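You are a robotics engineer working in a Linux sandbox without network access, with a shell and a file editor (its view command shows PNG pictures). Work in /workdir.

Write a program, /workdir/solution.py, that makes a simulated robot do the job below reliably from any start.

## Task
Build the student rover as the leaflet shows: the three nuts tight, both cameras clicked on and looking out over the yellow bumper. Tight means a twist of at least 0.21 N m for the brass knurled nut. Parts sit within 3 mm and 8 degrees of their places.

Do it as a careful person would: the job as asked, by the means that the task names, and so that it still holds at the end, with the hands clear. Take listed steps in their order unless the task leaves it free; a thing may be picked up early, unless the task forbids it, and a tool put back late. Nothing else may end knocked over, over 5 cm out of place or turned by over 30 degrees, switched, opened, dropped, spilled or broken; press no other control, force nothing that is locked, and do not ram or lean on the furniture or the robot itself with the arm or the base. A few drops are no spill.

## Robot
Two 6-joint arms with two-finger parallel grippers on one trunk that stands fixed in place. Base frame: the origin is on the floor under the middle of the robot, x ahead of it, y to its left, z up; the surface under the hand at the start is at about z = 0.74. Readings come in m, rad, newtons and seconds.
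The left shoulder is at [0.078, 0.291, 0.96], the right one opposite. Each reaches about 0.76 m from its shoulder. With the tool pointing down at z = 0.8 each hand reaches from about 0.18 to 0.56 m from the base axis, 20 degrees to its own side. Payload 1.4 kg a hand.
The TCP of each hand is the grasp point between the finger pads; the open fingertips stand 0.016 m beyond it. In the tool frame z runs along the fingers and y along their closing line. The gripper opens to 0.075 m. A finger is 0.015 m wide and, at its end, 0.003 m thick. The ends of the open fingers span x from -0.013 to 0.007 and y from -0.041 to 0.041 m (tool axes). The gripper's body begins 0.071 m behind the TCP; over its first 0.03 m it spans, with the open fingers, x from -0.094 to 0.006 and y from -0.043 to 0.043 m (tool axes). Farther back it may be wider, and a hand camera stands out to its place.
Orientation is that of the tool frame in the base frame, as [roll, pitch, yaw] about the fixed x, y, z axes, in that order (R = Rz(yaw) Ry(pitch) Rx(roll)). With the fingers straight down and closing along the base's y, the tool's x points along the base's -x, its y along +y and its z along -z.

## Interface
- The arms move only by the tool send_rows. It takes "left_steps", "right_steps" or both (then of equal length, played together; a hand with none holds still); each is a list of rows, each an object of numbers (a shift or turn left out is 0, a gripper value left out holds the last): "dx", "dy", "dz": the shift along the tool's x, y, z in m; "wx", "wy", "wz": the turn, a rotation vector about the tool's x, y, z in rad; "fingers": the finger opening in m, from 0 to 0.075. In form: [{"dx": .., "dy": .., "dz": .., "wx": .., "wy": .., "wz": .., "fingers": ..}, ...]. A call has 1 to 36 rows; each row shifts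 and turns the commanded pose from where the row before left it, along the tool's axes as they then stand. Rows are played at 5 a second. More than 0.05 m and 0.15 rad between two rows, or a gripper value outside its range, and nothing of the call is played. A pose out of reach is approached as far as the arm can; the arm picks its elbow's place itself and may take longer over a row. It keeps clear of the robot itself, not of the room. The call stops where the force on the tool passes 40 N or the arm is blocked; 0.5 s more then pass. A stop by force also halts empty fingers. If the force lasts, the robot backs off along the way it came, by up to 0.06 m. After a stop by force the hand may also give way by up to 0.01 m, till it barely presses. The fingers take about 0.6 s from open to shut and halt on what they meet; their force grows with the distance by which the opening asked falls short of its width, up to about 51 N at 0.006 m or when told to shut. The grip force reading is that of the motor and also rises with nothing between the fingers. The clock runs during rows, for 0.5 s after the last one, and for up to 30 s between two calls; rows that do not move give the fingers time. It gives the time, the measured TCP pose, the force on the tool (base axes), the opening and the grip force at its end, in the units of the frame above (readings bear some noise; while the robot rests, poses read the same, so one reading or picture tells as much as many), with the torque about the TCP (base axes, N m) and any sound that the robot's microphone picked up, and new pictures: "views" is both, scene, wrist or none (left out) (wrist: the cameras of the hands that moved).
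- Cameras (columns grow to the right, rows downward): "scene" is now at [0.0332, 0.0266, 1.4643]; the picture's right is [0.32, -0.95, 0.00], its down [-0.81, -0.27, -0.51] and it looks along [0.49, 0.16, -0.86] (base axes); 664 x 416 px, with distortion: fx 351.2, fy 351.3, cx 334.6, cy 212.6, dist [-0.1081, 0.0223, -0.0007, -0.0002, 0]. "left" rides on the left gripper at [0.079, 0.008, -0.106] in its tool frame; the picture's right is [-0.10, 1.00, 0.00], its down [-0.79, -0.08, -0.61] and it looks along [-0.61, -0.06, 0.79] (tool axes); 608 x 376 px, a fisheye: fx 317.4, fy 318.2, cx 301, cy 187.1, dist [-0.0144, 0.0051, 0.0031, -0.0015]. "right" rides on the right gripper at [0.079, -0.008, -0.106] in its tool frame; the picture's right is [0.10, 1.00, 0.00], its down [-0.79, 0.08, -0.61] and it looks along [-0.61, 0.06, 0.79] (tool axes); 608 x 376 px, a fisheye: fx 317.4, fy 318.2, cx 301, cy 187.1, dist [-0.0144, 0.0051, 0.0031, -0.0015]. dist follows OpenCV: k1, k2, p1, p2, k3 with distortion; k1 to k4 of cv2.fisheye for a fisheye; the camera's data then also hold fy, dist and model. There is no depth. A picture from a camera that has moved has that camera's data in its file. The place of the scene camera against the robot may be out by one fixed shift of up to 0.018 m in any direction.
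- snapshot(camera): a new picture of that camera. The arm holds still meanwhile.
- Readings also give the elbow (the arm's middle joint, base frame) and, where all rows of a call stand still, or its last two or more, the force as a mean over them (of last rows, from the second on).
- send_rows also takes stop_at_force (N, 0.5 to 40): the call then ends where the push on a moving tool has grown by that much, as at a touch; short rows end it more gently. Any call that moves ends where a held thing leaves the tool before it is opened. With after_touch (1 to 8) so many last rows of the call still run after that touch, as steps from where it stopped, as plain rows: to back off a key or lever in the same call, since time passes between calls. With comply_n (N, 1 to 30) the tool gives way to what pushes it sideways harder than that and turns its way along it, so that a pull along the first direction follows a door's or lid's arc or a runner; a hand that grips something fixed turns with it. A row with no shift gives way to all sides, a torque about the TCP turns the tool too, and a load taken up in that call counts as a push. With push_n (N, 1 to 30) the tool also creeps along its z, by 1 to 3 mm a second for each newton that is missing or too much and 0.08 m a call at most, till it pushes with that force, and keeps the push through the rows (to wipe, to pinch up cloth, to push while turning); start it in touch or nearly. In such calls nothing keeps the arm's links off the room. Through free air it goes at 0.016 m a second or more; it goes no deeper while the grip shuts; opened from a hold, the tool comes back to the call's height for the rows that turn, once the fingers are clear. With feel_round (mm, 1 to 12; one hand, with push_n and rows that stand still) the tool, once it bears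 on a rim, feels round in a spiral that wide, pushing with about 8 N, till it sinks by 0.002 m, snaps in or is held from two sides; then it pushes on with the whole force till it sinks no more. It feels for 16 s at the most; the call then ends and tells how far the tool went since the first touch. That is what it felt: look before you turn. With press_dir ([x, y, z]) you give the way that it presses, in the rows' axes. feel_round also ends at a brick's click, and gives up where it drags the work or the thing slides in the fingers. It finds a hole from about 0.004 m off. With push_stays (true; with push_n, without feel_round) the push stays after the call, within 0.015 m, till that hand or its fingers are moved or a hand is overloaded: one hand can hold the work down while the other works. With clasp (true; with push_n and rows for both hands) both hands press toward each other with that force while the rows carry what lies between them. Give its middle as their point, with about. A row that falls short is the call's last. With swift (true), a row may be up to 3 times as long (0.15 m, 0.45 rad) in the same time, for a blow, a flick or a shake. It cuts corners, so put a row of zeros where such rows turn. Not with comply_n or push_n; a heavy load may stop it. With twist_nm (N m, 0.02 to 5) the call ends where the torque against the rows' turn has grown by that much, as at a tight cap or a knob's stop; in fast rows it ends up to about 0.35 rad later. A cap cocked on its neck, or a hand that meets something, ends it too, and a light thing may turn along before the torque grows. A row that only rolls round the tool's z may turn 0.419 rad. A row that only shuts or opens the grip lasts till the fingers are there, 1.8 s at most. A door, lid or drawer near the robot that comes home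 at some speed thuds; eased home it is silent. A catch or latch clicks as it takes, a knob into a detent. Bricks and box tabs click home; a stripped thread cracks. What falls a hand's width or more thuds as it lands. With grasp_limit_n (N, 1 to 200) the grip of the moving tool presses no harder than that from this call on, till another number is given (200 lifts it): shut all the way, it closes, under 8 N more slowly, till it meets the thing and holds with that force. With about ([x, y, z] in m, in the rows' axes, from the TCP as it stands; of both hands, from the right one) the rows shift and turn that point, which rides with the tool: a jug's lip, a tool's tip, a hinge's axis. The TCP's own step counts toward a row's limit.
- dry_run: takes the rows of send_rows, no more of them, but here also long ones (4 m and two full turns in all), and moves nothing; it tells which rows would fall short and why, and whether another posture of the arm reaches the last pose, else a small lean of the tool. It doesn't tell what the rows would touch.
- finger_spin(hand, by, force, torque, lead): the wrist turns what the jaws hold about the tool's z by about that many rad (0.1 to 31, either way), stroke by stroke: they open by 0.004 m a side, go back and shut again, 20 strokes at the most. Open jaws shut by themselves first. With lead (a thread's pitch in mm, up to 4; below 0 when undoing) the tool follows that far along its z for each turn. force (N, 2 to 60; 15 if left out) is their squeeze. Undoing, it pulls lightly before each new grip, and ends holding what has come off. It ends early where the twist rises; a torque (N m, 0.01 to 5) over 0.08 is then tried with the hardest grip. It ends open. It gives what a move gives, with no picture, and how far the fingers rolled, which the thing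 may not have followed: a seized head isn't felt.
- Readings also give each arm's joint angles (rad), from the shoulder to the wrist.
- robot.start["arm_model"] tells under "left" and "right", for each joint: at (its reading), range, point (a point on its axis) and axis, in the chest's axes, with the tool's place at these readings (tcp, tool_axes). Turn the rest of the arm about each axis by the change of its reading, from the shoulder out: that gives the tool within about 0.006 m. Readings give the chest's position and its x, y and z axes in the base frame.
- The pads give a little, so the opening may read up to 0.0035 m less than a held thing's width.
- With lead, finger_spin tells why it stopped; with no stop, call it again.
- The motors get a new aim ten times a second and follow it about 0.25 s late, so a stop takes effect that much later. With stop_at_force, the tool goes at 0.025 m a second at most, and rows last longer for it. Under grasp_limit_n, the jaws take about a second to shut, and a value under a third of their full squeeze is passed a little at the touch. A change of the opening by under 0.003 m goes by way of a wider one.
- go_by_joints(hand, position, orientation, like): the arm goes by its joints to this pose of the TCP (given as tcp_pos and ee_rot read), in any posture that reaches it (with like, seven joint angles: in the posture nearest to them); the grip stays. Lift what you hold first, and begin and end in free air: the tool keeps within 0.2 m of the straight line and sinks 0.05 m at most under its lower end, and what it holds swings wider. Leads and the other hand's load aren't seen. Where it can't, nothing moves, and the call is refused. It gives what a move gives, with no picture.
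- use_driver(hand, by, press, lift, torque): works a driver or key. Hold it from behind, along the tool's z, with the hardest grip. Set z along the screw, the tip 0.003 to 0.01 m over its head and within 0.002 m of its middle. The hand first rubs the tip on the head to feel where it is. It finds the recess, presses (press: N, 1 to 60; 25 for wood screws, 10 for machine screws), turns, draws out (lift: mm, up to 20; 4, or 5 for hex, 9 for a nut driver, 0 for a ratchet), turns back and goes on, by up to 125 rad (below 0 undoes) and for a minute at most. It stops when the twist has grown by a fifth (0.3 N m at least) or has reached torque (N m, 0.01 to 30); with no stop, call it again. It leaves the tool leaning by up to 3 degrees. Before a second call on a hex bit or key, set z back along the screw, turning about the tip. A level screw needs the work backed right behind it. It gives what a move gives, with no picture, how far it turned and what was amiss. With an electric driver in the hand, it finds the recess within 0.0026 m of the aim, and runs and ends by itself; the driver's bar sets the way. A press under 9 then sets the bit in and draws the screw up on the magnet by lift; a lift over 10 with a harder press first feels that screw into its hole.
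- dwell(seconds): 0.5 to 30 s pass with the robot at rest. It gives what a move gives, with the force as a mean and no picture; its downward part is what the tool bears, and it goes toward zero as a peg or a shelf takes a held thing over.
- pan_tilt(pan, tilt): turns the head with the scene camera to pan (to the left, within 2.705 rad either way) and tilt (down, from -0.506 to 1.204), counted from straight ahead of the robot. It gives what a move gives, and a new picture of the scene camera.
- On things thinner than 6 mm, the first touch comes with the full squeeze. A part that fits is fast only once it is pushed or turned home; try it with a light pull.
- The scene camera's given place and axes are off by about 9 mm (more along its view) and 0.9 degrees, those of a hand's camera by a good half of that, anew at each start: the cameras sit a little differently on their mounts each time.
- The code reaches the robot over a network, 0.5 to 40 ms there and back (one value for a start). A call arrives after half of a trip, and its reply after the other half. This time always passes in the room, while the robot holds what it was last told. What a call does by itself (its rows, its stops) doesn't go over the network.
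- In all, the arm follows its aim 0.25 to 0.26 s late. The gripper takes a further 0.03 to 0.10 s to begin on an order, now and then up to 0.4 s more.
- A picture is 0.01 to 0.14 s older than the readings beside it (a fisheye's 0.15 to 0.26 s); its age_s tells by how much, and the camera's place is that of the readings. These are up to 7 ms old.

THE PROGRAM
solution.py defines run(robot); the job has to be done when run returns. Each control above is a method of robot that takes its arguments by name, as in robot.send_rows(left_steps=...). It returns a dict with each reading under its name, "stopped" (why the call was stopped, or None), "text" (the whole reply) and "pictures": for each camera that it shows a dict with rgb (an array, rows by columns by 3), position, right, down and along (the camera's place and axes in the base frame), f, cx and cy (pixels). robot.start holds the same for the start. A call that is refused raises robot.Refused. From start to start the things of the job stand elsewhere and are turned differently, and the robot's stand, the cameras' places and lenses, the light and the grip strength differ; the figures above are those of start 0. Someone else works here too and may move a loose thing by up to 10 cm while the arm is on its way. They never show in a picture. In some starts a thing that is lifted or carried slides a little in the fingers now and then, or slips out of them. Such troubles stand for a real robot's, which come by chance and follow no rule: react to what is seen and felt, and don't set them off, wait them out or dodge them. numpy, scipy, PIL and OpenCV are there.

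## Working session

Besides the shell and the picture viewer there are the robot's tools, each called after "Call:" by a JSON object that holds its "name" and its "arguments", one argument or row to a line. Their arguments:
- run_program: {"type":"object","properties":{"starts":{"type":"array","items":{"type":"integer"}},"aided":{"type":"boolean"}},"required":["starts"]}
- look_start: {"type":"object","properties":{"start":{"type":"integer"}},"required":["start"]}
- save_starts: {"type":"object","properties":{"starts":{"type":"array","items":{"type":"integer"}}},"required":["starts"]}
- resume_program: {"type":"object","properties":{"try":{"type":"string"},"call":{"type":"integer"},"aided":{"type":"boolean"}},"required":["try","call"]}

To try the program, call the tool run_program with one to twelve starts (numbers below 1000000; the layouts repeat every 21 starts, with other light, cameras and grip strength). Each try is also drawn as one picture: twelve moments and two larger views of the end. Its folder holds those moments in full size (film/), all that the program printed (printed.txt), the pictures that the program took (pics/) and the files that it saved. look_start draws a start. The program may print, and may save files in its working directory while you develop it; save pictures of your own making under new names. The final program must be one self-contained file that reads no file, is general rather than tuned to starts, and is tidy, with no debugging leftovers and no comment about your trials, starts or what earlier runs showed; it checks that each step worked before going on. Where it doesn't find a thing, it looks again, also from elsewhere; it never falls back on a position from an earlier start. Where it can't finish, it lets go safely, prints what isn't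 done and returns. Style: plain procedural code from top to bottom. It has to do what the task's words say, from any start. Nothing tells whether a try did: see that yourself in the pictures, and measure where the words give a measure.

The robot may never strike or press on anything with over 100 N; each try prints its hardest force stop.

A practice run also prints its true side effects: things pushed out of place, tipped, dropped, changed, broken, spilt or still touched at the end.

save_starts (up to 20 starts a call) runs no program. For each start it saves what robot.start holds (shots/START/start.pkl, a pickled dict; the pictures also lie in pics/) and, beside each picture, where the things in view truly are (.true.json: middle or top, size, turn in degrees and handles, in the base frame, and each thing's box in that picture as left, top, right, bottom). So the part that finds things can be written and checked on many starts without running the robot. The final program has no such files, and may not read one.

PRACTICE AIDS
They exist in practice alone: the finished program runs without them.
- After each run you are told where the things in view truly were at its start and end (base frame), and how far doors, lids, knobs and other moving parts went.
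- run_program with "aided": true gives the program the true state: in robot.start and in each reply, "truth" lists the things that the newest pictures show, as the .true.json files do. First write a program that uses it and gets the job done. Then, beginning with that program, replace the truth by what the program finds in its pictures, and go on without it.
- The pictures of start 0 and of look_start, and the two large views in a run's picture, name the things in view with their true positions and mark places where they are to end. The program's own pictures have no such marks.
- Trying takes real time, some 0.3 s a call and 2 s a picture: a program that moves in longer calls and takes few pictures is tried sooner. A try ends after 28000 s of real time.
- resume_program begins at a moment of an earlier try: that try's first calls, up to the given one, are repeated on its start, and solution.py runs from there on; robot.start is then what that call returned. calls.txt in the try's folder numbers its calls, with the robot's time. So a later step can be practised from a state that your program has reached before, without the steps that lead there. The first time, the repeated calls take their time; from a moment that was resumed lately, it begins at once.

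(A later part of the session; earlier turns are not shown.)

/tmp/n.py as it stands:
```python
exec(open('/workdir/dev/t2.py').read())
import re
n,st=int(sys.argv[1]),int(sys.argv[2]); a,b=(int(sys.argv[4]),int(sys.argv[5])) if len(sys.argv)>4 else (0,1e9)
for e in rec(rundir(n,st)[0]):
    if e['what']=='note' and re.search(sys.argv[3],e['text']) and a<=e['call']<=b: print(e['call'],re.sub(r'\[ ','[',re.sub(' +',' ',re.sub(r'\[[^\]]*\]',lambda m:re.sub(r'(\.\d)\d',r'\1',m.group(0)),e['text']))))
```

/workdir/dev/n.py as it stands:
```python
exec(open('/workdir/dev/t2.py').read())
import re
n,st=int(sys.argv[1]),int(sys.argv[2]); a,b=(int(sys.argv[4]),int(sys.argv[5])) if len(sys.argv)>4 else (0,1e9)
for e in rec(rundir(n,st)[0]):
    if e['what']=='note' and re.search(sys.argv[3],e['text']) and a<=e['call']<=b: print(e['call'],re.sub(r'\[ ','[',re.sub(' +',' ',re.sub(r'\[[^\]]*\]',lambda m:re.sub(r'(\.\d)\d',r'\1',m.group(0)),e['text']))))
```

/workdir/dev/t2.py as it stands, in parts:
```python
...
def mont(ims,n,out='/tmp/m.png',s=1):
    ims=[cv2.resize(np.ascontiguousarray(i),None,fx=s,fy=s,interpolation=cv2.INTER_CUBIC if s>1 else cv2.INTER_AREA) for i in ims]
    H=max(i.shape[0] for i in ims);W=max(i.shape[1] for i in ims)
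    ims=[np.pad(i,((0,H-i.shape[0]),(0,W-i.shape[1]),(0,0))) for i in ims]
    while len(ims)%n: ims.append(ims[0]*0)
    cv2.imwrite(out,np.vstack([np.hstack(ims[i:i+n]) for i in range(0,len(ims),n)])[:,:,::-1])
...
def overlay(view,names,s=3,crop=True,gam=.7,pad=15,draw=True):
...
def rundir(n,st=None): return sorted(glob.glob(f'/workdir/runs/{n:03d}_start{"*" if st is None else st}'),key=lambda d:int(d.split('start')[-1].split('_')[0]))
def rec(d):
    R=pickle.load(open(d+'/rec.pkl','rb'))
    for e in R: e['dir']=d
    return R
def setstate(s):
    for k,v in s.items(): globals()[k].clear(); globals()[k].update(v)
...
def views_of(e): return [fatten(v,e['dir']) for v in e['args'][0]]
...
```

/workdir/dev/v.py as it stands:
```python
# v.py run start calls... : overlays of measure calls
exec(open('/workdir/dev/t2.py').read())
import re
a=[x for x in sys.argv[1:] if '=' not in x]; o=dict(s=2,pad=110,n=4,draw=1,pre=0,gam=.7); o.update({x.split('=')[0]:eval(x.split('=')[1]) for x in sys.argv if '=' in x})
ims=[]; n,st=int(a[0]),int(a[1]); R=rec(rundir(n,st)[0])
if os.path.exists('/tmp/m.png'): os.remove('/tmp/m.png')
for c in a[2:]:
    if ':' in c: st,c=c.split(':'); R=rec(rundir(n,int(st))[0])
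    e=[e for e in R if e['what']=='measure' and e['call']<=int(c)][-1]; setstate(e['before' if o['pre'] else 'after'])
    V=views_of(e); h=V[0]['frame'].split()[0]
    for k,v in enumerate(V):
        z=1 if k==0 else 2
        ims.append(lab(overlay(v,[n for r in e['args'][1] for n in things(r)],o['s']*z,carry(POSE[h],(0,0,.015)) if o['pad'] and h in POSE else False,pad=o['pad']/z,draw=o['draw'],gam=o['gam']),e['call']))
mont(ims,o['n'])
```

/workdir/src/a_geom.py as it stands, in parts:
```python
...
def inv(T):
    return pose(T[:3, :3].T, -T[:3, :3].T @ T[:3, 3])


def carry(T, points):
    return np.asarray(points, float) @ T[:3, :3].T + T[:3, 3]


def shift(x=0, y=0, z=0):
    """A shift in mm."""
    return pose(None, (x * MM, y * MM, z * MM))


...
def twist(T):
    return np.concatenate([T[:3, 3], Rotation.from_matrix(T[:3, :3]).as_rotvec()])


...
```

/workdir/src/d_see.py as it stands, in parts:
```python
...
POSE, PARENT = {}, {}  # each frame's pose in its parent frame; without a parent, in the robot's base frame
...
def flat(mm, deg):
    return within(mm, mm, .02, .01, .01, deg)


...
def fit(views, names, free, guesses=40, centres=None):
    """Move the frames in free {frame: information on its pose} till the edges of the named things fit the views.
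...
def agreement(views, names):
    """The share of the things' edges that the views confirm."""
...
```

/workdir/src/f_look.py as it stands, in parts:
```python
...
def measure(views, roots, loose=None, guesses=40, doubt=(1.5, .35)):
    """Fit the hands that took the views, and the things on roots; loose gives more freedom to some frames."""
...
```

View /workdir/start0/pics/000_scene.png

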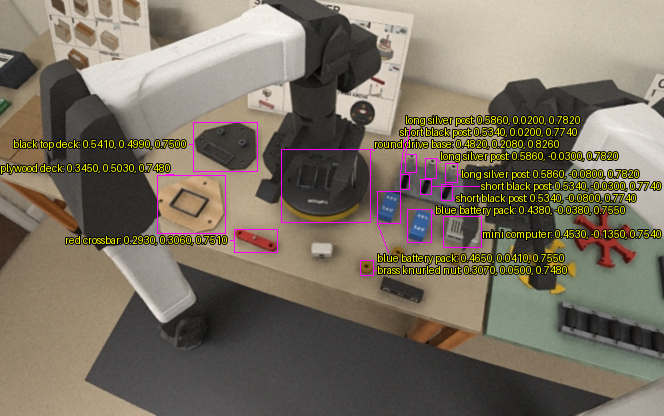

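```bash
cd /workdir && python3 dev/n.py 011 3 '.' | cut -c1-200 | head -220
```

```text
23 CHECK survey cpu 16 real 68
23 PLAN short post#0 0.71 25.0 -29.72 -7.57
25 pick look short post#0 0.9 [-0.5 -0.3 0.3 2.0 0.8 -1.2]
27 pick look short post#0 0.88 [-0.4 -0.8 0.5 4.9 -4. -0.1]
30 at grip [0.1 -0.0 0.3 1.8 -4.5 -1.1]
33 gripped 15.0 60.4 0.76 [0.5 -0.1 0.5 -3.4 0.3 0.9 ]
34 CHECK picked short post#0 cpu 16 real 85
38 load 0.78 0.64 [-0.0 0.0 0.1 1.6 -2.0 -0.8]
38 hover 0 [-1.9 -1.6 8.5 5.9 10.6 3.7] [6.4 -16.6 46.3 -52.2 8. 7.5]
45 load 0.79 0.64 [-0.0 0.0 0.1 2.4 -3.1 -1.1]
45 hover 1 [0.9 0.3 4.4 3.3 -10.4 5.6] [1.5 -2.7 2.4 -0.5 7.6 4.4 ]
51 load 0.77 0.64 [-0.0 0.0 0.1 2.0 -1.5 -1. ]
51 hover 2 [0.8 0.1 4.8 2.2 -11.4 12.4 ] [2.1 -1.4 1.9 -0.3 9.9 11.3]
55 load 0.79 0.64 [-0.0 0.0 0.1 2.2 -1.6 -1.1 ]
55 hover 3 [0.3 -0.1 5.1 -0.5 -9.5 19.3 ] [2.1 -1.3 3.1 -3.2 10.1 18.9]
56 engage [-0.5 0.3 -10.9 3.4 6.7 21.7] [0.5, -0.3, 2.0]
58 load 0.77 0.64 [-0.0 0. 0.2 1.8 -3.5 -0.9]
58 ENGAGE short post#0 0 [-0.2 0.0 -10.9 1.5 1.1 18.6]
59 down [-0.9 -0.1 -83.4 3.0 6.9 0.1] [-0.3, 0.4, 2.9] None
61 load 0.75 0.65 [-0.0 -0.0 0.1 0.6 -4.3 -0.3]
66 SEATED short post#0 0.77 [-0.0 0.1 -0.5 -2.4 -1.9 -0.3]
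67 CHECK put short post#0 cpu 18 real 141
67 PLAN short post#1 0.77 30.0 -39.74 2.48
69 pick look short post#1 0.88 [-0.3 -0.1 0.0 3.6 -4.9 0.7]
71 pick look short post#1 0.89 [-0.7 -0.6 0.2 4.9 -6.4 0.6]
74 at grip [-0.2 0.3 0.6 -1.7 -0.9 -5.5]
77 gripped 15.0 60.2 0.75 [0.4 -0.1 0.2 7.3 0.2 6.7]
78 CHECK picked short post#1 cpu 19 real 157
82 load 0.72 0.7 [-0.0 -0.0 0.1 0.8 -0.8 -0.4]
82 hover 0 [0.0 0.1 14.0 1.3 -0.7 0.6] [0.5 -2.9 44.5 -53.8 1.7 0.3]
89 load 0.73 0.7 [-0.0 -0.0 0.1 0.9 -0.4 -0.4]
89 hover 1 [0.1 0.3 3.5 1.0 -5.9 1.6] [-0.2 -5.7 3.7 -5. 1.4 0.7]
94 load 0.69 0.71 [-0.0 -0.0 0.2 1.6 -0.8 -0.8]
94 hover 2 [0.4 0.0 5.2 -4.0 -12.6 10.1 ] [-0.9 0.1 1.0 -1.5 0.8 10.0]
95 engage [-0.1 -0.1 -12.2 -4.6 9.1 10.5] [0.1, 0.3, 2.4]
97 load 0.72 0.71 [-0.0 -0.0 0.2 1.9 0.6 -1.0]
97 ENGAGE short post#1 0 [0.0 0.0 -11.8 -4.2 11.5 11.1]
98 down [-1. 0.1 -87.5 -0.3 1.7 -0.3] [0.5, 0.0, 2.0] None
100 load 0.76 0.58 [-0.0 -0.1 0.1 2.9 -1.9 -1.6]
105 SEATED short post#1 0.6 [0.1 0.2 -0.1 -4.0 0.9 -0.5 ]
106 CHECK put short post#1 cpu 20 real 213
106 PLAN short post#2 0.93 35.0 -39.7 -17.52
108 pick look short post#2 0.85 [-1.1 0.4 -0.7 6.7 1.6 -0.6]
110 pick look short post#2 0.89 [-0.7 -0.5 0.1 2.8 -5.9 -0.3]
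115 at grip [0.8 -0.7 2.2 -8.4 -6.3 1.6]
118 gripped 15.0 60.3 0.78 [-1.3 -0.1 -0.4 2.0 -12.0 1.5 ]
119 CHECK picked short post#2 cpu 21 real 233
123 load 0.74 0.68 [0.0 -0.1 -0.0 2.1 -5.8 -1.5]
123 hover 0 [-4.0 0.3 12.3 -1.9 3.9 -3.1] [0.9 9.2 26.9 -52.2 -3.9 0.0]
130 load 0.74 0.68 [-0.0 -0.1 0.1 2.0 -2.0 -1.5 ]
130 hover 1 [0.9 0.3 6.6 2.4 -15.4 -10.1] [0.3 1.6 4.6 -4.9 0.5 -12.4]
136 load 0.75 0.68 [-0.0 -0.1 0.1 2.3 -0.0 -1.8 ]
136 hover 2 [0.1 -0.0 2.4 -2.5 -0.6 1.6] [-0.8 -9.9 6.0 -7.5 -1.2 1.9 ]
140 load 0.76 0.68 [-0.0 -0.1 0.0 2. -5.1 -1.4]
140 hover 3 [0.6 -0.1 5.9 -6.7 -13.3 2.7] [-0.4 2.2 0.9 -1.0 0.1 2.7]
141 engage [-0.1 0. -12.7 1.9 9.8 0.8 ] [0.5, -0.7, 3.5]
143 load 0.73 0.69 [0.0 -0.1 0.0 2.0 -2.4 -1.5]
143 ENGAGE short post#2 0 [-0.3 0.3 -12.0 2.0 11.9 0.9]
144 down [-0.5 0.4 -90.4 2.1 4.8 4.6] [0.1, 0.6, 2.8] None
146 load 0.8 0.61 [0.0 -0. 0.1 0.9 -2.1 -0.6]
151 SEATED short post#2 0.68 [0.2 0.0 0.3 -4.2 -2.7 -0.8]
152 CHECK put short post#2 cpu 22 real 299
152 PLAN battery#0 2.94 5.0 -90.21 -97.43
154 pick look battery#0 0.91 [-1.1 -0.3 -0.5 4.6 -4.4 1.6]
156 pick look battery#0 0.91 [-1.3 -0.4 -0.7 7.5 -6.8 2.3]
157 at grip [0.3 -0.1 -0.8 -3.3 -6.2 3.8]
160 gripped 65.5 59.9 0.87 [0.5 0.1 2.6 -2.5 -9.1 -2.2]
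161 CHECK picked battery#0 cpu 22 real 318
165 load 0.62 0.6 [-0.0 -0.0 0.1 1.0 0.8 1.2]
165 hover 0 [-3.1 2.7 9.4 -4.8 8.1 11.8] [-8.2 5.4 10.5 -35.6 -5.9 3.6]
172 load 0.64 0.57 [-0.2 0.0 0.3 -0.2 -5.9 -0.6]
172 hover 1 [0.2 0.3 0.3 -17.9 -11.2 2.8] [-8.4 1. -19.6 19.4 -16.1 -5.5]
178 load 0.65 0.6 [-0.2 0.0 0.3 -0.6 -4.2 -0.4]
178 hover 2 [-0.3 0.0 1.5 -21.1 -12.3 -0.4] [-9.2 6.3 -22.9 18.6 -19.2 -9.5]
184 load 0.65 0.59 [-0.2 0.0 0.3 0.0 -4.5 -0.4]
184 hover 3 [-0.1 0.2 2.8 -22.3 -16.7 -0.3] [-9.9 12.1 -27.0 21.5 -19.8 -10.1]
190 load 0.66 0.61 [-0.1 -0.0 0.2 -0.0 -4.3 1.5]
190 hover 4 [1.6 0.1 4.1 -23.6 -26.3 -2.2] [-10.1 17.1 -30.1 29.2 -19.7 -12.2]
191 engage [-0.4 0.2 -10.8 -22.6 -3.6 -3.4] [1.5, -0.9, 8.1]
193 load 0.67 0.59 [0.0 -0.1 0.3 1.2 0.3 -0.1]
193 ENGAGE battery#0 0 [-0.5 0.4 -9.9 -15.2 -4.2 0.5]
194 down [-0.6 -0.5 -9.4 -11.4 -5.9 -0.3] [-7.1, 1.6, 2.5] None
196 load 0.68 0.61 [0.1 -0.1 0.3 1.7 0.5 0.1]
201 SEATED battery#0 0.68 [0.5 -0.3 -0.7 0.6 -0.0 5.3]
202 CHECK put battery#0 cpu 24 real 389
202 PLAN battery#1 2.82 0.0 -104.57 82.38
204 pick look battery#1 0.91 [-1.4 -1.2 -0.7 -2.2 -4.1 1.0]
207 pick look battery#1 0.91 [-1.1 -0.7 -1.7 -0.3 -6.2 2.5]
210 at grip [0.2 0.1 -0.3 -6.9 -6.4 -14.0]
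213 gripped 65.5 60.2 0.88 [0.8 0.2 0.6 -5.1 -10.0 11.5]
214 CHECK picked battery#1 cpu 25 real 407
219 load 0.6 0.62 [-0.7 0.2 1.6 -1.4 -22.0 -0.3 ]
219 hover 0 [-2.7 2.4 8.9 27.9 14.9 0.1] [7.4 -5.8 31.0 -56.8 25.8 8.0]
226 load 0.57 0.63 [-0.6 0.1 1.5 1.4 -20. -1.5]
226 hover 1 [1.6 0.3 3.7 -0.7 -18.8 3.4] [-0.5 6.0 -15.0 15.6 1.8 2.7]
232 load 0.52 0.64 [-0.5 0.0 1.4 1.3 -17.5 -2.7]
232 hover 2 [0.5 0.1 3.9 -5.6 -21.2 2.1] [-1.7 12.7 -25.9 22.8 -2.7 0.2]
238 load 0.48 0.63 [-0.2 0.0 1.1 1.6 -14.4 -3.9]
238 hover 3 [1.0 -0.6 4.8 -11.5 -22.1 0.4 ] [-2.7 12.7 -23.5 22.1 -8.5 -2.4]
243 load 0.54 0.59 [-0.5 0.0 1.5 0.8 -18.6 -3.1]
243 hover 4 [1.3 0.4 4.1 -4.4 -22.9 2.0] [-2.0 11.9 -23.5 22.9 -1.3 -0.2]
249 load 0.51 0.6 [-0.4 -0.0 1.3 2.0 -16.9 -4.1]
249 hover 5 [1.2 0.2 4.4 -7.1 -24.9 -0.0] [-2.8 14.1 -26.7 26.1 -3.9 -3.0]
255 load 0.52 0.61 [-0.4 0.0 1.3 0.0 -15.7 -2.4 ]
255 hover 6 [-0.3 0.0 3.2 -8.0 -12.0 -2.3] [-3.1 5.3 -17.2 12.5 -6.4 -5.4]
260 engage [-0.2 -1.6 -11.1 -17.3 -3.1 -0.0] [1.5, -0.5, 5.1]
262 load 0.57 0.58 [0.0 0.2 0.7 -1.0 0.3 -0.1]
262 ENGAGE battery#1 0 [0.3 -2.7 -9.9 -33.8 -2.5 -1.7]
263 down [0.3 -3.7 -10.2 -24.5 -2.2 0.9] [-4.6, 1.3, 3.1] None
265 load 0.59 0.58 [-0.0 0.2 0.8 -0.9 0.9 -0.0]
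270 SEATED battery#1 0.68 [0.0 -1.1 -1.3 8.7 5.4 -3.8]
271 CHECK put battery#1 cpu 28 real 506
271 PLAN plywood deck 2.17 5.0 91.9 82.56
273 pick look plywood deck 0.81 [0.8 -0.3 0.7 -14.3 -4.0 -0.0]
276 pick look plywood deck 0.78 [1.3 -1.0 0.1 -15.0 -5.2 -2.6]
279 at grip [0.2 0.1 0.7 -4.0 -3.6 -3.3 ]
282 gripped 54.0 60.0 0.72 [-0.2 -0.0 -0.6 1.6 4.7 0.1]
283 CHECK picked plywood deck cpu 29 real 525
287 load 0.73 0.59 [0. -0. 0.0 -0.7 0.2 0.2]
287 hover 0 [-2.1 1.0 14. -1.4 3.6 1.3] [-2.8 -7.0 47.2 -55.8 -1.8 -1.5]
294 load 0.74 0.55 [0.0 -0.0 0.0 -0.4 -0.2 0.5]
294 hover 1 [0.6 0.2 6.5 -7.1 -17.7 0.7] [-3.3 7.2 -5.9 5.4 -5.5 -2.6]
298 load 0.73 0.57 [-0. -0.0 0.0 -0.6 -0.3 0.2]
298 hover 2 [-0.0 -0.2 6.4 -8.8 -17.1 2.6] [-2.7 9.8 -10.5 6.6 -7.2 -0.1]
302 load 0.74 0.57 [-0. -0.0 0.0 -0.8 -0.1 0.5]
302 hover 3 [0.6 0.3 4.7 -6.0 -15.6 3. ] [-3.0 5.0 -9.4 8.5 -4.5 -0.0]
307 load 0.74 0.56 [-0. -0.0 0.0 -0.4 -0.3 0.7]
307 hover 4 [0.5 0.0 5.1 -8.8 -22.1 -2.1 ] [-3.4 12.7 -20.3 19.1 -6.9 -5.6 ]
308 engage [-0.5 0.0 -15.9 -6.5 2.3 -1.0] [-0.6, -0.8, 0.9]
310 load 0.71 0.55 [-0.0 0.0 0.0 0.6 -1.3 0.1]
310 ENGAGE plywood deck 0 [-0.2 -0.1 -15.9 -8.1 0.0 -3.4]
311 down [-0.6 0.5 -75.7 -1.8 1.0 -0.4] [-0.9, -0.1, 2.9] None
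313 load 0.72 0.66 [0.0 0.0 -0.0 -0.6 -0.7 0.1]
318 SEATED plywood deck 0.76 [-0.3 0.3 -0.0 0.1 -2.6 0.8]
319 CHECK put plywood deck cpu 31 real 587
319 PLAN long post#0 0.95 35.0 -29.72 -7.55
321 pick look long post#0 0.74 [1.2 1. 0.7 2.6 -0.8 0.8]
326 pick look long post#0 0.71 [0.5 -0.2 0.4 2. -1.4 -0.2]
328 at grip [-0.7 0.2 0.6 -1.7 2.8 -2.4]
331 gripped 15.0 60.5 0.66 [0.6 0.1 -0.8 3.9 -5.9 1.3]
332 CHECK picked long post#0 cpu 31 real 607
336 load 0.69 0.65 [-0.0 0.0 -0.1 -0.3 2.6 -0.1]
336 hover 0 [-1.3 -2.8 12.4 4.6 5.7 -11.2] [7.2 -7.8 48.4 -57.6 0.6 -5.4]
343 load 0.71 0.64 [0.0 0.0 -0.2 -0.5 -0.2 -0.1]
343 hover 1 [1.8 1. 8.8 5.4 -21.6 4.9] [1.9 6.6 1.8 1.5 11.3 0.2]
349 load 0.7 0.65 [-0.0 0.0 -0.2 0.6 -1.1 -0.8]
349 hover 2 [0.5 0.6 5.0 0.5 -11.3 6.3] [0.3 0.4 -0.4 0.5 5.9 4.0]
353 load 0.72 0.64 [-0.0 0.0 -0.2 1.0 -1.1 -1.1]
353 hover 3 [0.4 -0.0 4.9 -8.1 -10.1 15.0] [-0.6 0.7 -1.2 1.0 3.1 15.3]
354 engage [0.0 -0.1 -8.7 -6.8 -2.3 14.0] [-0.2, 0.3, 2.3]
356 load 0.77 0.64 [-0.0 0.0 -0.1 0.2 -2.8 -0.6]
356 ENGAGE long post#0 0 [-0.6 0.2 -7.7 -8.7 -4.7 17.0]
357 down [-0.7 0.5 -69.1 -2.9 -1.8 3.0] [-1.1, 0.1, 4.3] None
359 load 0.75 0.57 [0.1 0.0 -0.0 0.1 1.7 -0.5]
364 SEATED long post#0 0.81 [0.3 -0.6 0.2 2.5 -10.8 1.0]
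365 CHECK put long post#0 cpu 33 real 671
365 PLAN long post#1 1.09 40.0 -29.81 2.57
367 pick look long post#1 0.75 [-0.3 -0.5 0.4 0.7 0.0 -0.6]
370 pick look long post#1 0.74 [-0.1 -0.5 0.0 0.3 -2.8 -0.2]
373 at grip [0.2 0.5 0.0 -4.8 2.6 -3.5]
376 gripped 15.0 60.1 0.7 [0.1 -0.0 -0.0 7.1 -5.3 1.7]
377 CHECK picked long post#1 cpu 34 real 688
381 load 0.81 0.64 [-0.1 0.0 0.0 -0.4 0.9 0.2]
381 hover 0 [1.1 -1.8 18.0 -5.3 -11.0 -1.1] [2.1 7.5 46.8 -56.3 -3.6 4.3]
388 load 0.77 0.65 [-0.1 -0. 0.0 0.3 -0.2 -0.6]
388 hover 1 [-0.0 0.0 1.2 5.6 -2. -11.5] [0.3 -9.7 0.4 -1.4 -2.9 -12.1]
392 load 0.78 0.66 [-0.0 0.0 -0.1 -0.1 0.5 -0.2]
392 hover 2 [0.8 0.0 6.6 7.1 -12.5 -11.9] [1.0 0.4 6.6 -7.2 -1.8 -12.8]
393 engage [0.4 -0.1 -8.5 6.1 4.3 -13.3] [0.2, 0.4, 3.5]
395 load 0.77 0.64 [-0.1 -0.0 0.0 0.4 0.6 -0.6]
395 ENGAGE long post#1 0 [0.3 0. -8.3 6.1 2.3 -12.2]
396 down [-0.2 0.1 -69.8 2.7 4.7 1.5] [-1.8, 0.1, 5.6] None
398 load 0.69 0.47 [-0.0 0.0 0.1 -1.0 -3.7 0.5]
403 SEATED long post#1 0.76 [-0.0 0.0 0.2 1.8 -7.6 1.4]
404 CHECK put long post#1 cpu 36 real 741
404 PLAN long post#2 1.26 45.0 -39.64 -17.41
406 pick look long post#2 0.65 [0.1 -0.6 1.9 2.0 -2.5 1.5 ]
410 pick look long post#2 0.7 [0.2 -2.2 -0.1 2.0 -2.2 5.1]
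414 at grip [-0.0 -0.0 0.0 2.5 -3.8 15.7]
417 gripped 15.0 60.2 0.58 [-0.5 -0.3 0.0 -15.4 -2.9 -10.9]
418 CHECK picked long post#2 cpu 36 real 762
422 load 0.74 0.63 [-0.4 -0.0 0.2 0.4 -0.7 -0.1]
422 hover 0 [-1.1 -3.7 16.2 0.3 -9.4 -7.3] [12.7 10.1 39.2 -53.5 6.5 1.1]
429 load 0.68 0.65 [-0.2 -0. -0.0 0.0 4.5 0.1]
429 hover 1 [0.5 0.6 5.3 5.7 -8.3 2.4] [3.3 -3.6 9.2 -12.7 10.0 -1.9]
435 load 0.69 0.62 [-0.4 -0.0 0.2 0.0 0.5 0.2]
435 hover 2 [0.6 -1.3 0.9 -3.3 -0.1 6.9] [3.5 -15.0 5.6 -2.7 5.2 9.6]
441 load 0.71 0.64 [-0.2 0.0 0.0 -0.2 2.9 0.5 ]
441 hover 3 [0.7 0.2 5.1 2.6 -9.9 5.1] [3.5 -3.1 6.6 -8.0 10.5 1.7]
446 load 0.72 0.62 [-0.3 0.0 0.0 -0.4 7.3 0.6]
446 hover 4 [0.2 -0.5 5.2 -6.9 -2.6 14.7] [2.7 -5.3 11.7 -15.3 8.6 16.1]
452 load 0.76 0.6 [-0.3 0.0 0.0 -1.3 7.2 1.5 ]
452 hover 5 [0.7 -0.1 4.3 -3.0 -3.6 19.0] [4.4 -8.0 10.8 -12.4 15.7 17.5]
453 engage [-0.2 0.3 -10.2 2.7 13.2 17.0] [0.4, 0.4, 2.4]
455 load 0.73 0.61 [-0.4 -0.0 0.3 -0.4 -4.6 0.6]
455 ENGAGE long post#2 0 [0.9 -0.2 -10.1 -0.8 2.2 20.8]
456 down [0.4 0.1 -70.3 0.0 -4.0 6.3] [-3.3, -0.1, 6.6] None
458 load 0.72 0.54 [-0.0 0.0 -0.2 -0.7 2.0 0.7]
463 SEATED long post#2 0.69 [0.0 -0.1 0.0 2.9 -4.4 -0.7]
464 CHECK put long post#2 cpu 39 real 855
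464 PLAN computer 2.06 25.0 -82.99 -97.59
466 pick look computer 0.67 [0.6 0.6 -0.5 3.5 -2.8 0.4]
469 pick look computer 0.64 [-0.7 -1.2 -1.1 3.2 -4.2 -2.3]
474 at grip [-0.6 0.4 -4.5 -0.9 -3.4 5.2]
477 gripped 47.5 59.7 0.61 [4. -1.1 5.9 8.4 -0.5 7.4]
478 CHECK picked computer cpu 39 real 878
482 load 0.55 0.59 [-0.1 -0.8 0.1 6.1 0.3 8.9]
482 hover 0 [-2.6 3.6 9.4 1.1 -5.7 -3.5] [-7.3 11.4 -0.3 -23.0 1.9 -12. ]
489 load 0.54 0.58 [-0.1 -0.5 0.2 1.2 -0.2 3.7]
489 hover 1 [1.7 -0.7 0.3 -10.1 -16.8 11.1] [-2.6 2.0 -22.9 30.3 -9.0 8.9]
495 load 0.53 0.59 [-0.3 -0.6 0.3 -0.7 -0.6 1.6]
495 hover 2 [0.1 0.5 2.8 -6.5 -22.7 5.6] [-3.5 15.3 -34.1 30.8 -4.8 2.1 ]
499 load 0.53 0.57 [-0.3 -0.6 0.3 -0.9 -0.5 1.2]
499 hover 3 [1.5 0.1 3.4 -6.7 -32.8 2.5] [-2.6 20.1 -39.2 40.3 -4.2 -0.3]
505 load 0.52 0.57 [-0.5 -0.5 0.6 -2.5 -1.2 -0.5]
505 hover 4 [1.1 -0.2 3.6 -8.4 -32.0 5.0] [-2.4 21.8 -41.6 41.6 -6.1 2.6]
506 engage [-0.5 -2.0 -2.7 -26.3 -15.7 9.6 ] [-0.4, 1.0, 9.7]
508 load 0.52 0.59 [0.1 -0.6 -0.2 0.0 -3.3 2.4]
508 ENGAGE computer 0 [0.5 0.9 -0.6 -29.8 -16.2 9.8]
511 load 0.54 0.59 [-0.3 -0.8 0.3 5.3 -5.0 7.7]
```

```bash
cd /workdir && python3 dev/v.py 11 3 154 160 165 466 469 477 482 s=2 pad=130 n=3 draw=0 gam=1
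```

```text
(no output)
```

View /tmp/m.png

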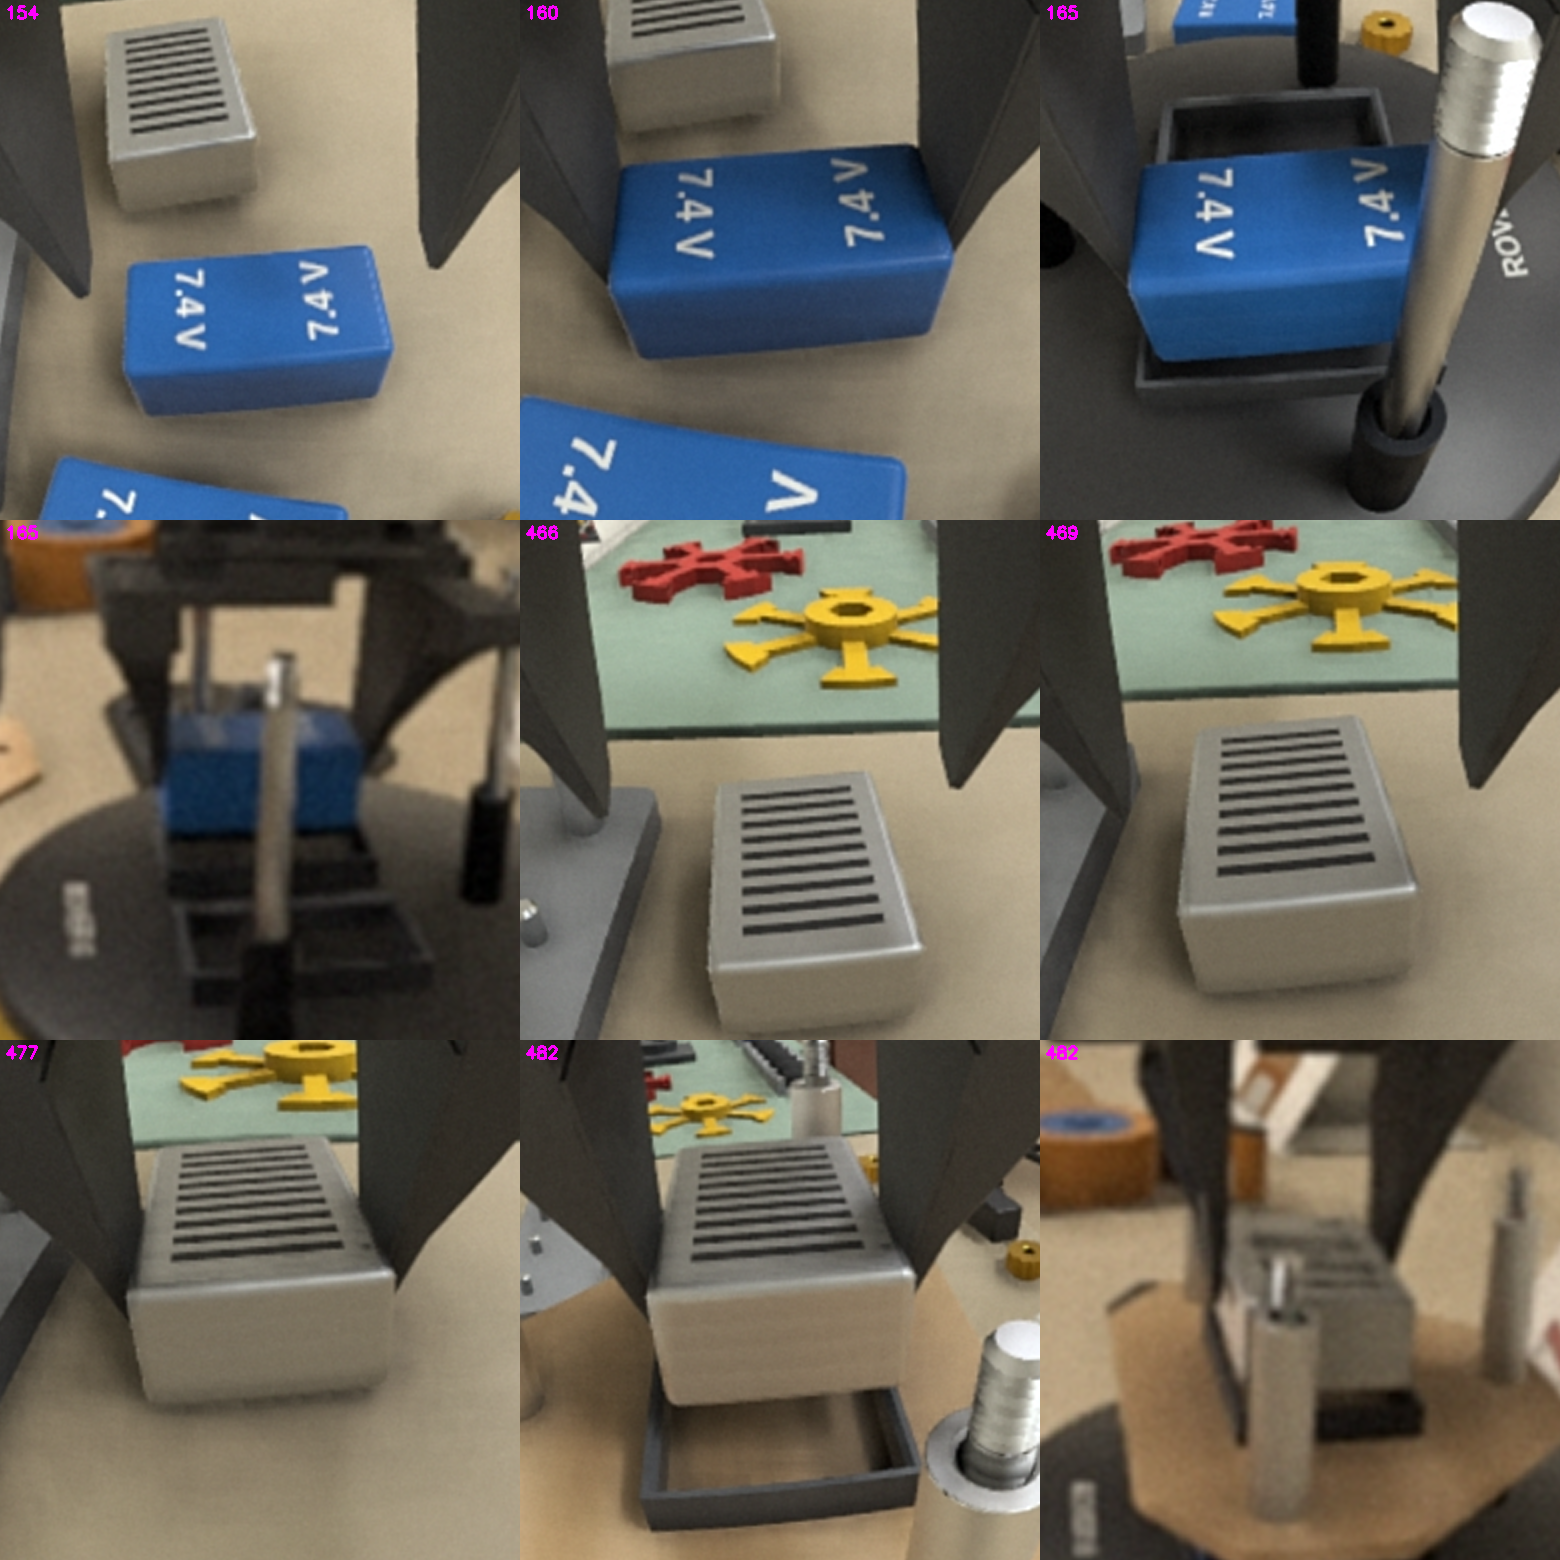

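```bash
cd /workdir && cat > /tmp/a.py <<'E'
exec(open('/workdir/dev/t2.py').read())
ims=[]
for st,calls in ((3,(165,219)),(6,None)):
    R=rec(rundir(11,st)[0])
    M=[e for e in R if e['what']=='measure' and any('battery' in r for r in e['args'][1]) and len(e['args'][1])==2]
    if calls: M=[e for e in M if e['call'] in calls]
    else: M=[M[0],M[-3]]
    for e in M:
        setstate(e['before']); V=views_of(e)[:1]
        measure(V,*e['args'][1:]); n=e['args'][1][1]
        print(e['call'],n,agreement(V,[n]),agreement(V,['base']),V[0]['grain'],twist(shift(z=-8)@POSE['grip#left'])*U)
        ims.append(overlay(V[0],[n,'base'],3,carry(POSE['left'],(0,0,.015)),pad=120))
mont(ims,2)
R=rec(rundir(11,3)[0])
for e in [e for e in R if e['what']=='measure' and e['call'] in (466,469)][::2]:
  for g,s in ((40,6),(150,6),(150,10)):
    setstate(e['before']); V=views_of(e); measure(V,e['args'][1]); b=POSE['computer']; t=time.time()
    fit(V,['computer'],{'computer':flat(s,4)},g); print(e['call'],g,s,twist(inv(b)@POSE['computer'])*U,agreement(V,['computer']),time.time()-t)
E
python3 /tmp/a.py
```

```text
Traceback (most recent call last):
  File "/tmp/a.py", line 10, in <module>
    measure(V,*e['args'][1:]); n=e['args'][1][1]
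    ~~~~~~~^^^^^^^^^^^^^^^^^^
  File "/workdir/src/f_look.py", line 20, in measure
    spread = fit(views, sorted({name for root in roots for name in things(root)}), free, guesses)
  File "/workdir/src/d_see.py", line 178, in fit
    for stage, count in enumerate((guesses, guesses // 4, 1, 1)):
                                            ~~~~~~~~^^~~
TypeError: unsupported operand type(s) for //: 'tuple' and 'int'
```

View /tmp/m.png

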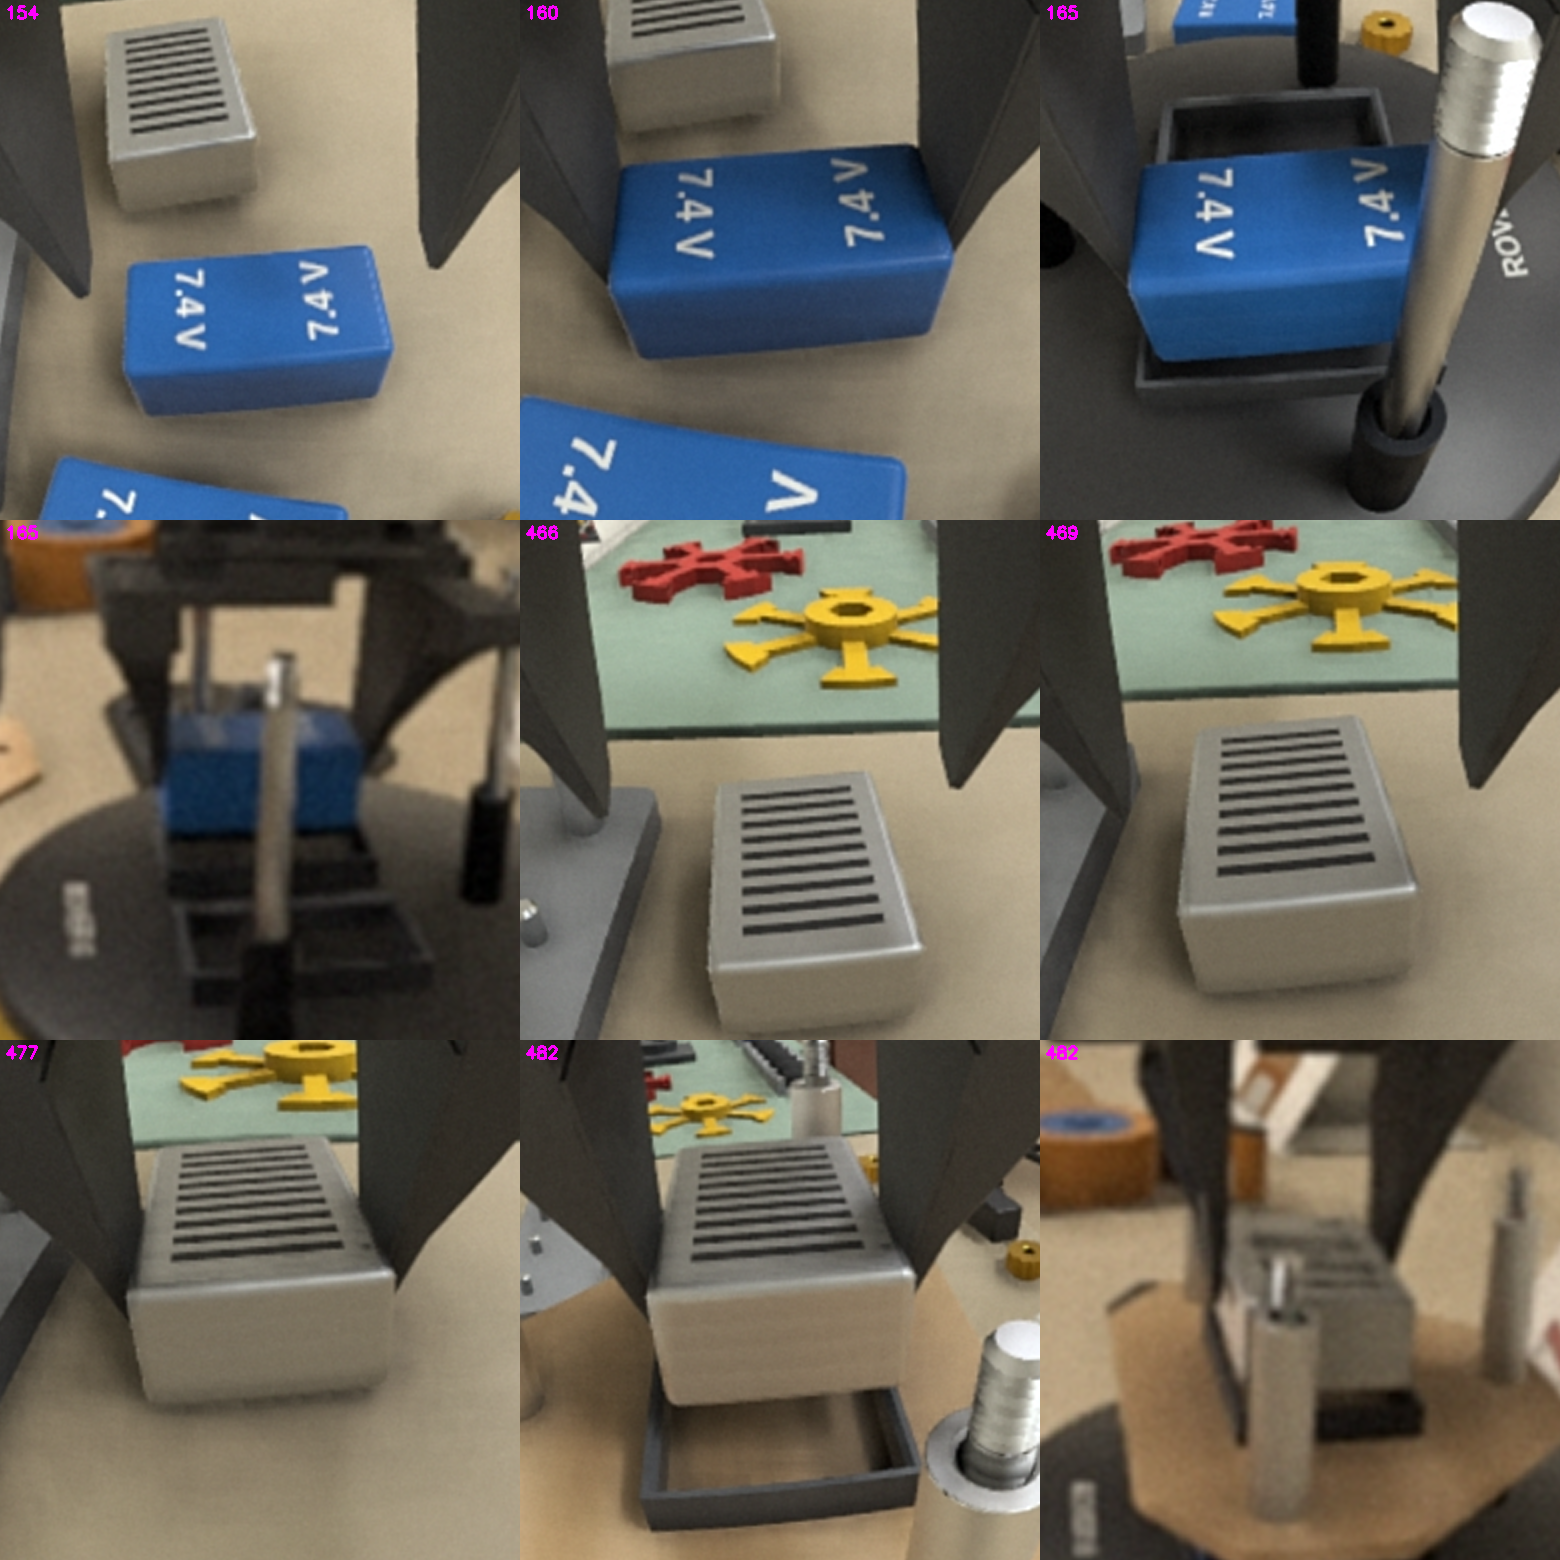

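```bash
cd /workdir && echo "if os.path.exists('/tmp/m.png') and 'n.py' not in sys.argv[0]: os.remove('/tmp/m.png')" >> dev/t2.py && sed -i "s/\*e\['args'\]\[1:\]/*e['args'][1:3]/; s/,3,carry/,2.5,carry/" /tmp/a.py && python3 /tmp/a.py
```

```text
165 battery#0 0.3045230041837211 0.5952327452363789 2.2872162 [ 0.08 -0.1  -0.09 -0.03  0.15  0.05]
219 battery#1 0.28375233174393283 0.6534793792228293 2.106561 [-0.24  0.47  0.96 -0.08 -0.29 -0.02]
184 battery#0 0.5671120228379416 0.6132007469805711 2.042952 [ 0.05 -0.16  0.16  0.16  0.08 -0.14]
314 battery#1 0.18768033968093067 0.5645033242134312 2.0549693 [ 0.88  0.09  1.01  0.05  0.34 -0.08]
466 40 6 [-0.01 -6.47 -0.    0.   -0.    0.02] 0.7043123755292637 0.07344937324523926
466 150 6 [-0.01 -6.47 -0.    0.   -0.    0.01] 0.7046038128887303 0.12082171440124512
466 150 10 [ -0.03 -13.04   0.    -0.     0.    -0.03] 0.8238871021341063 0.13127923011779785
```

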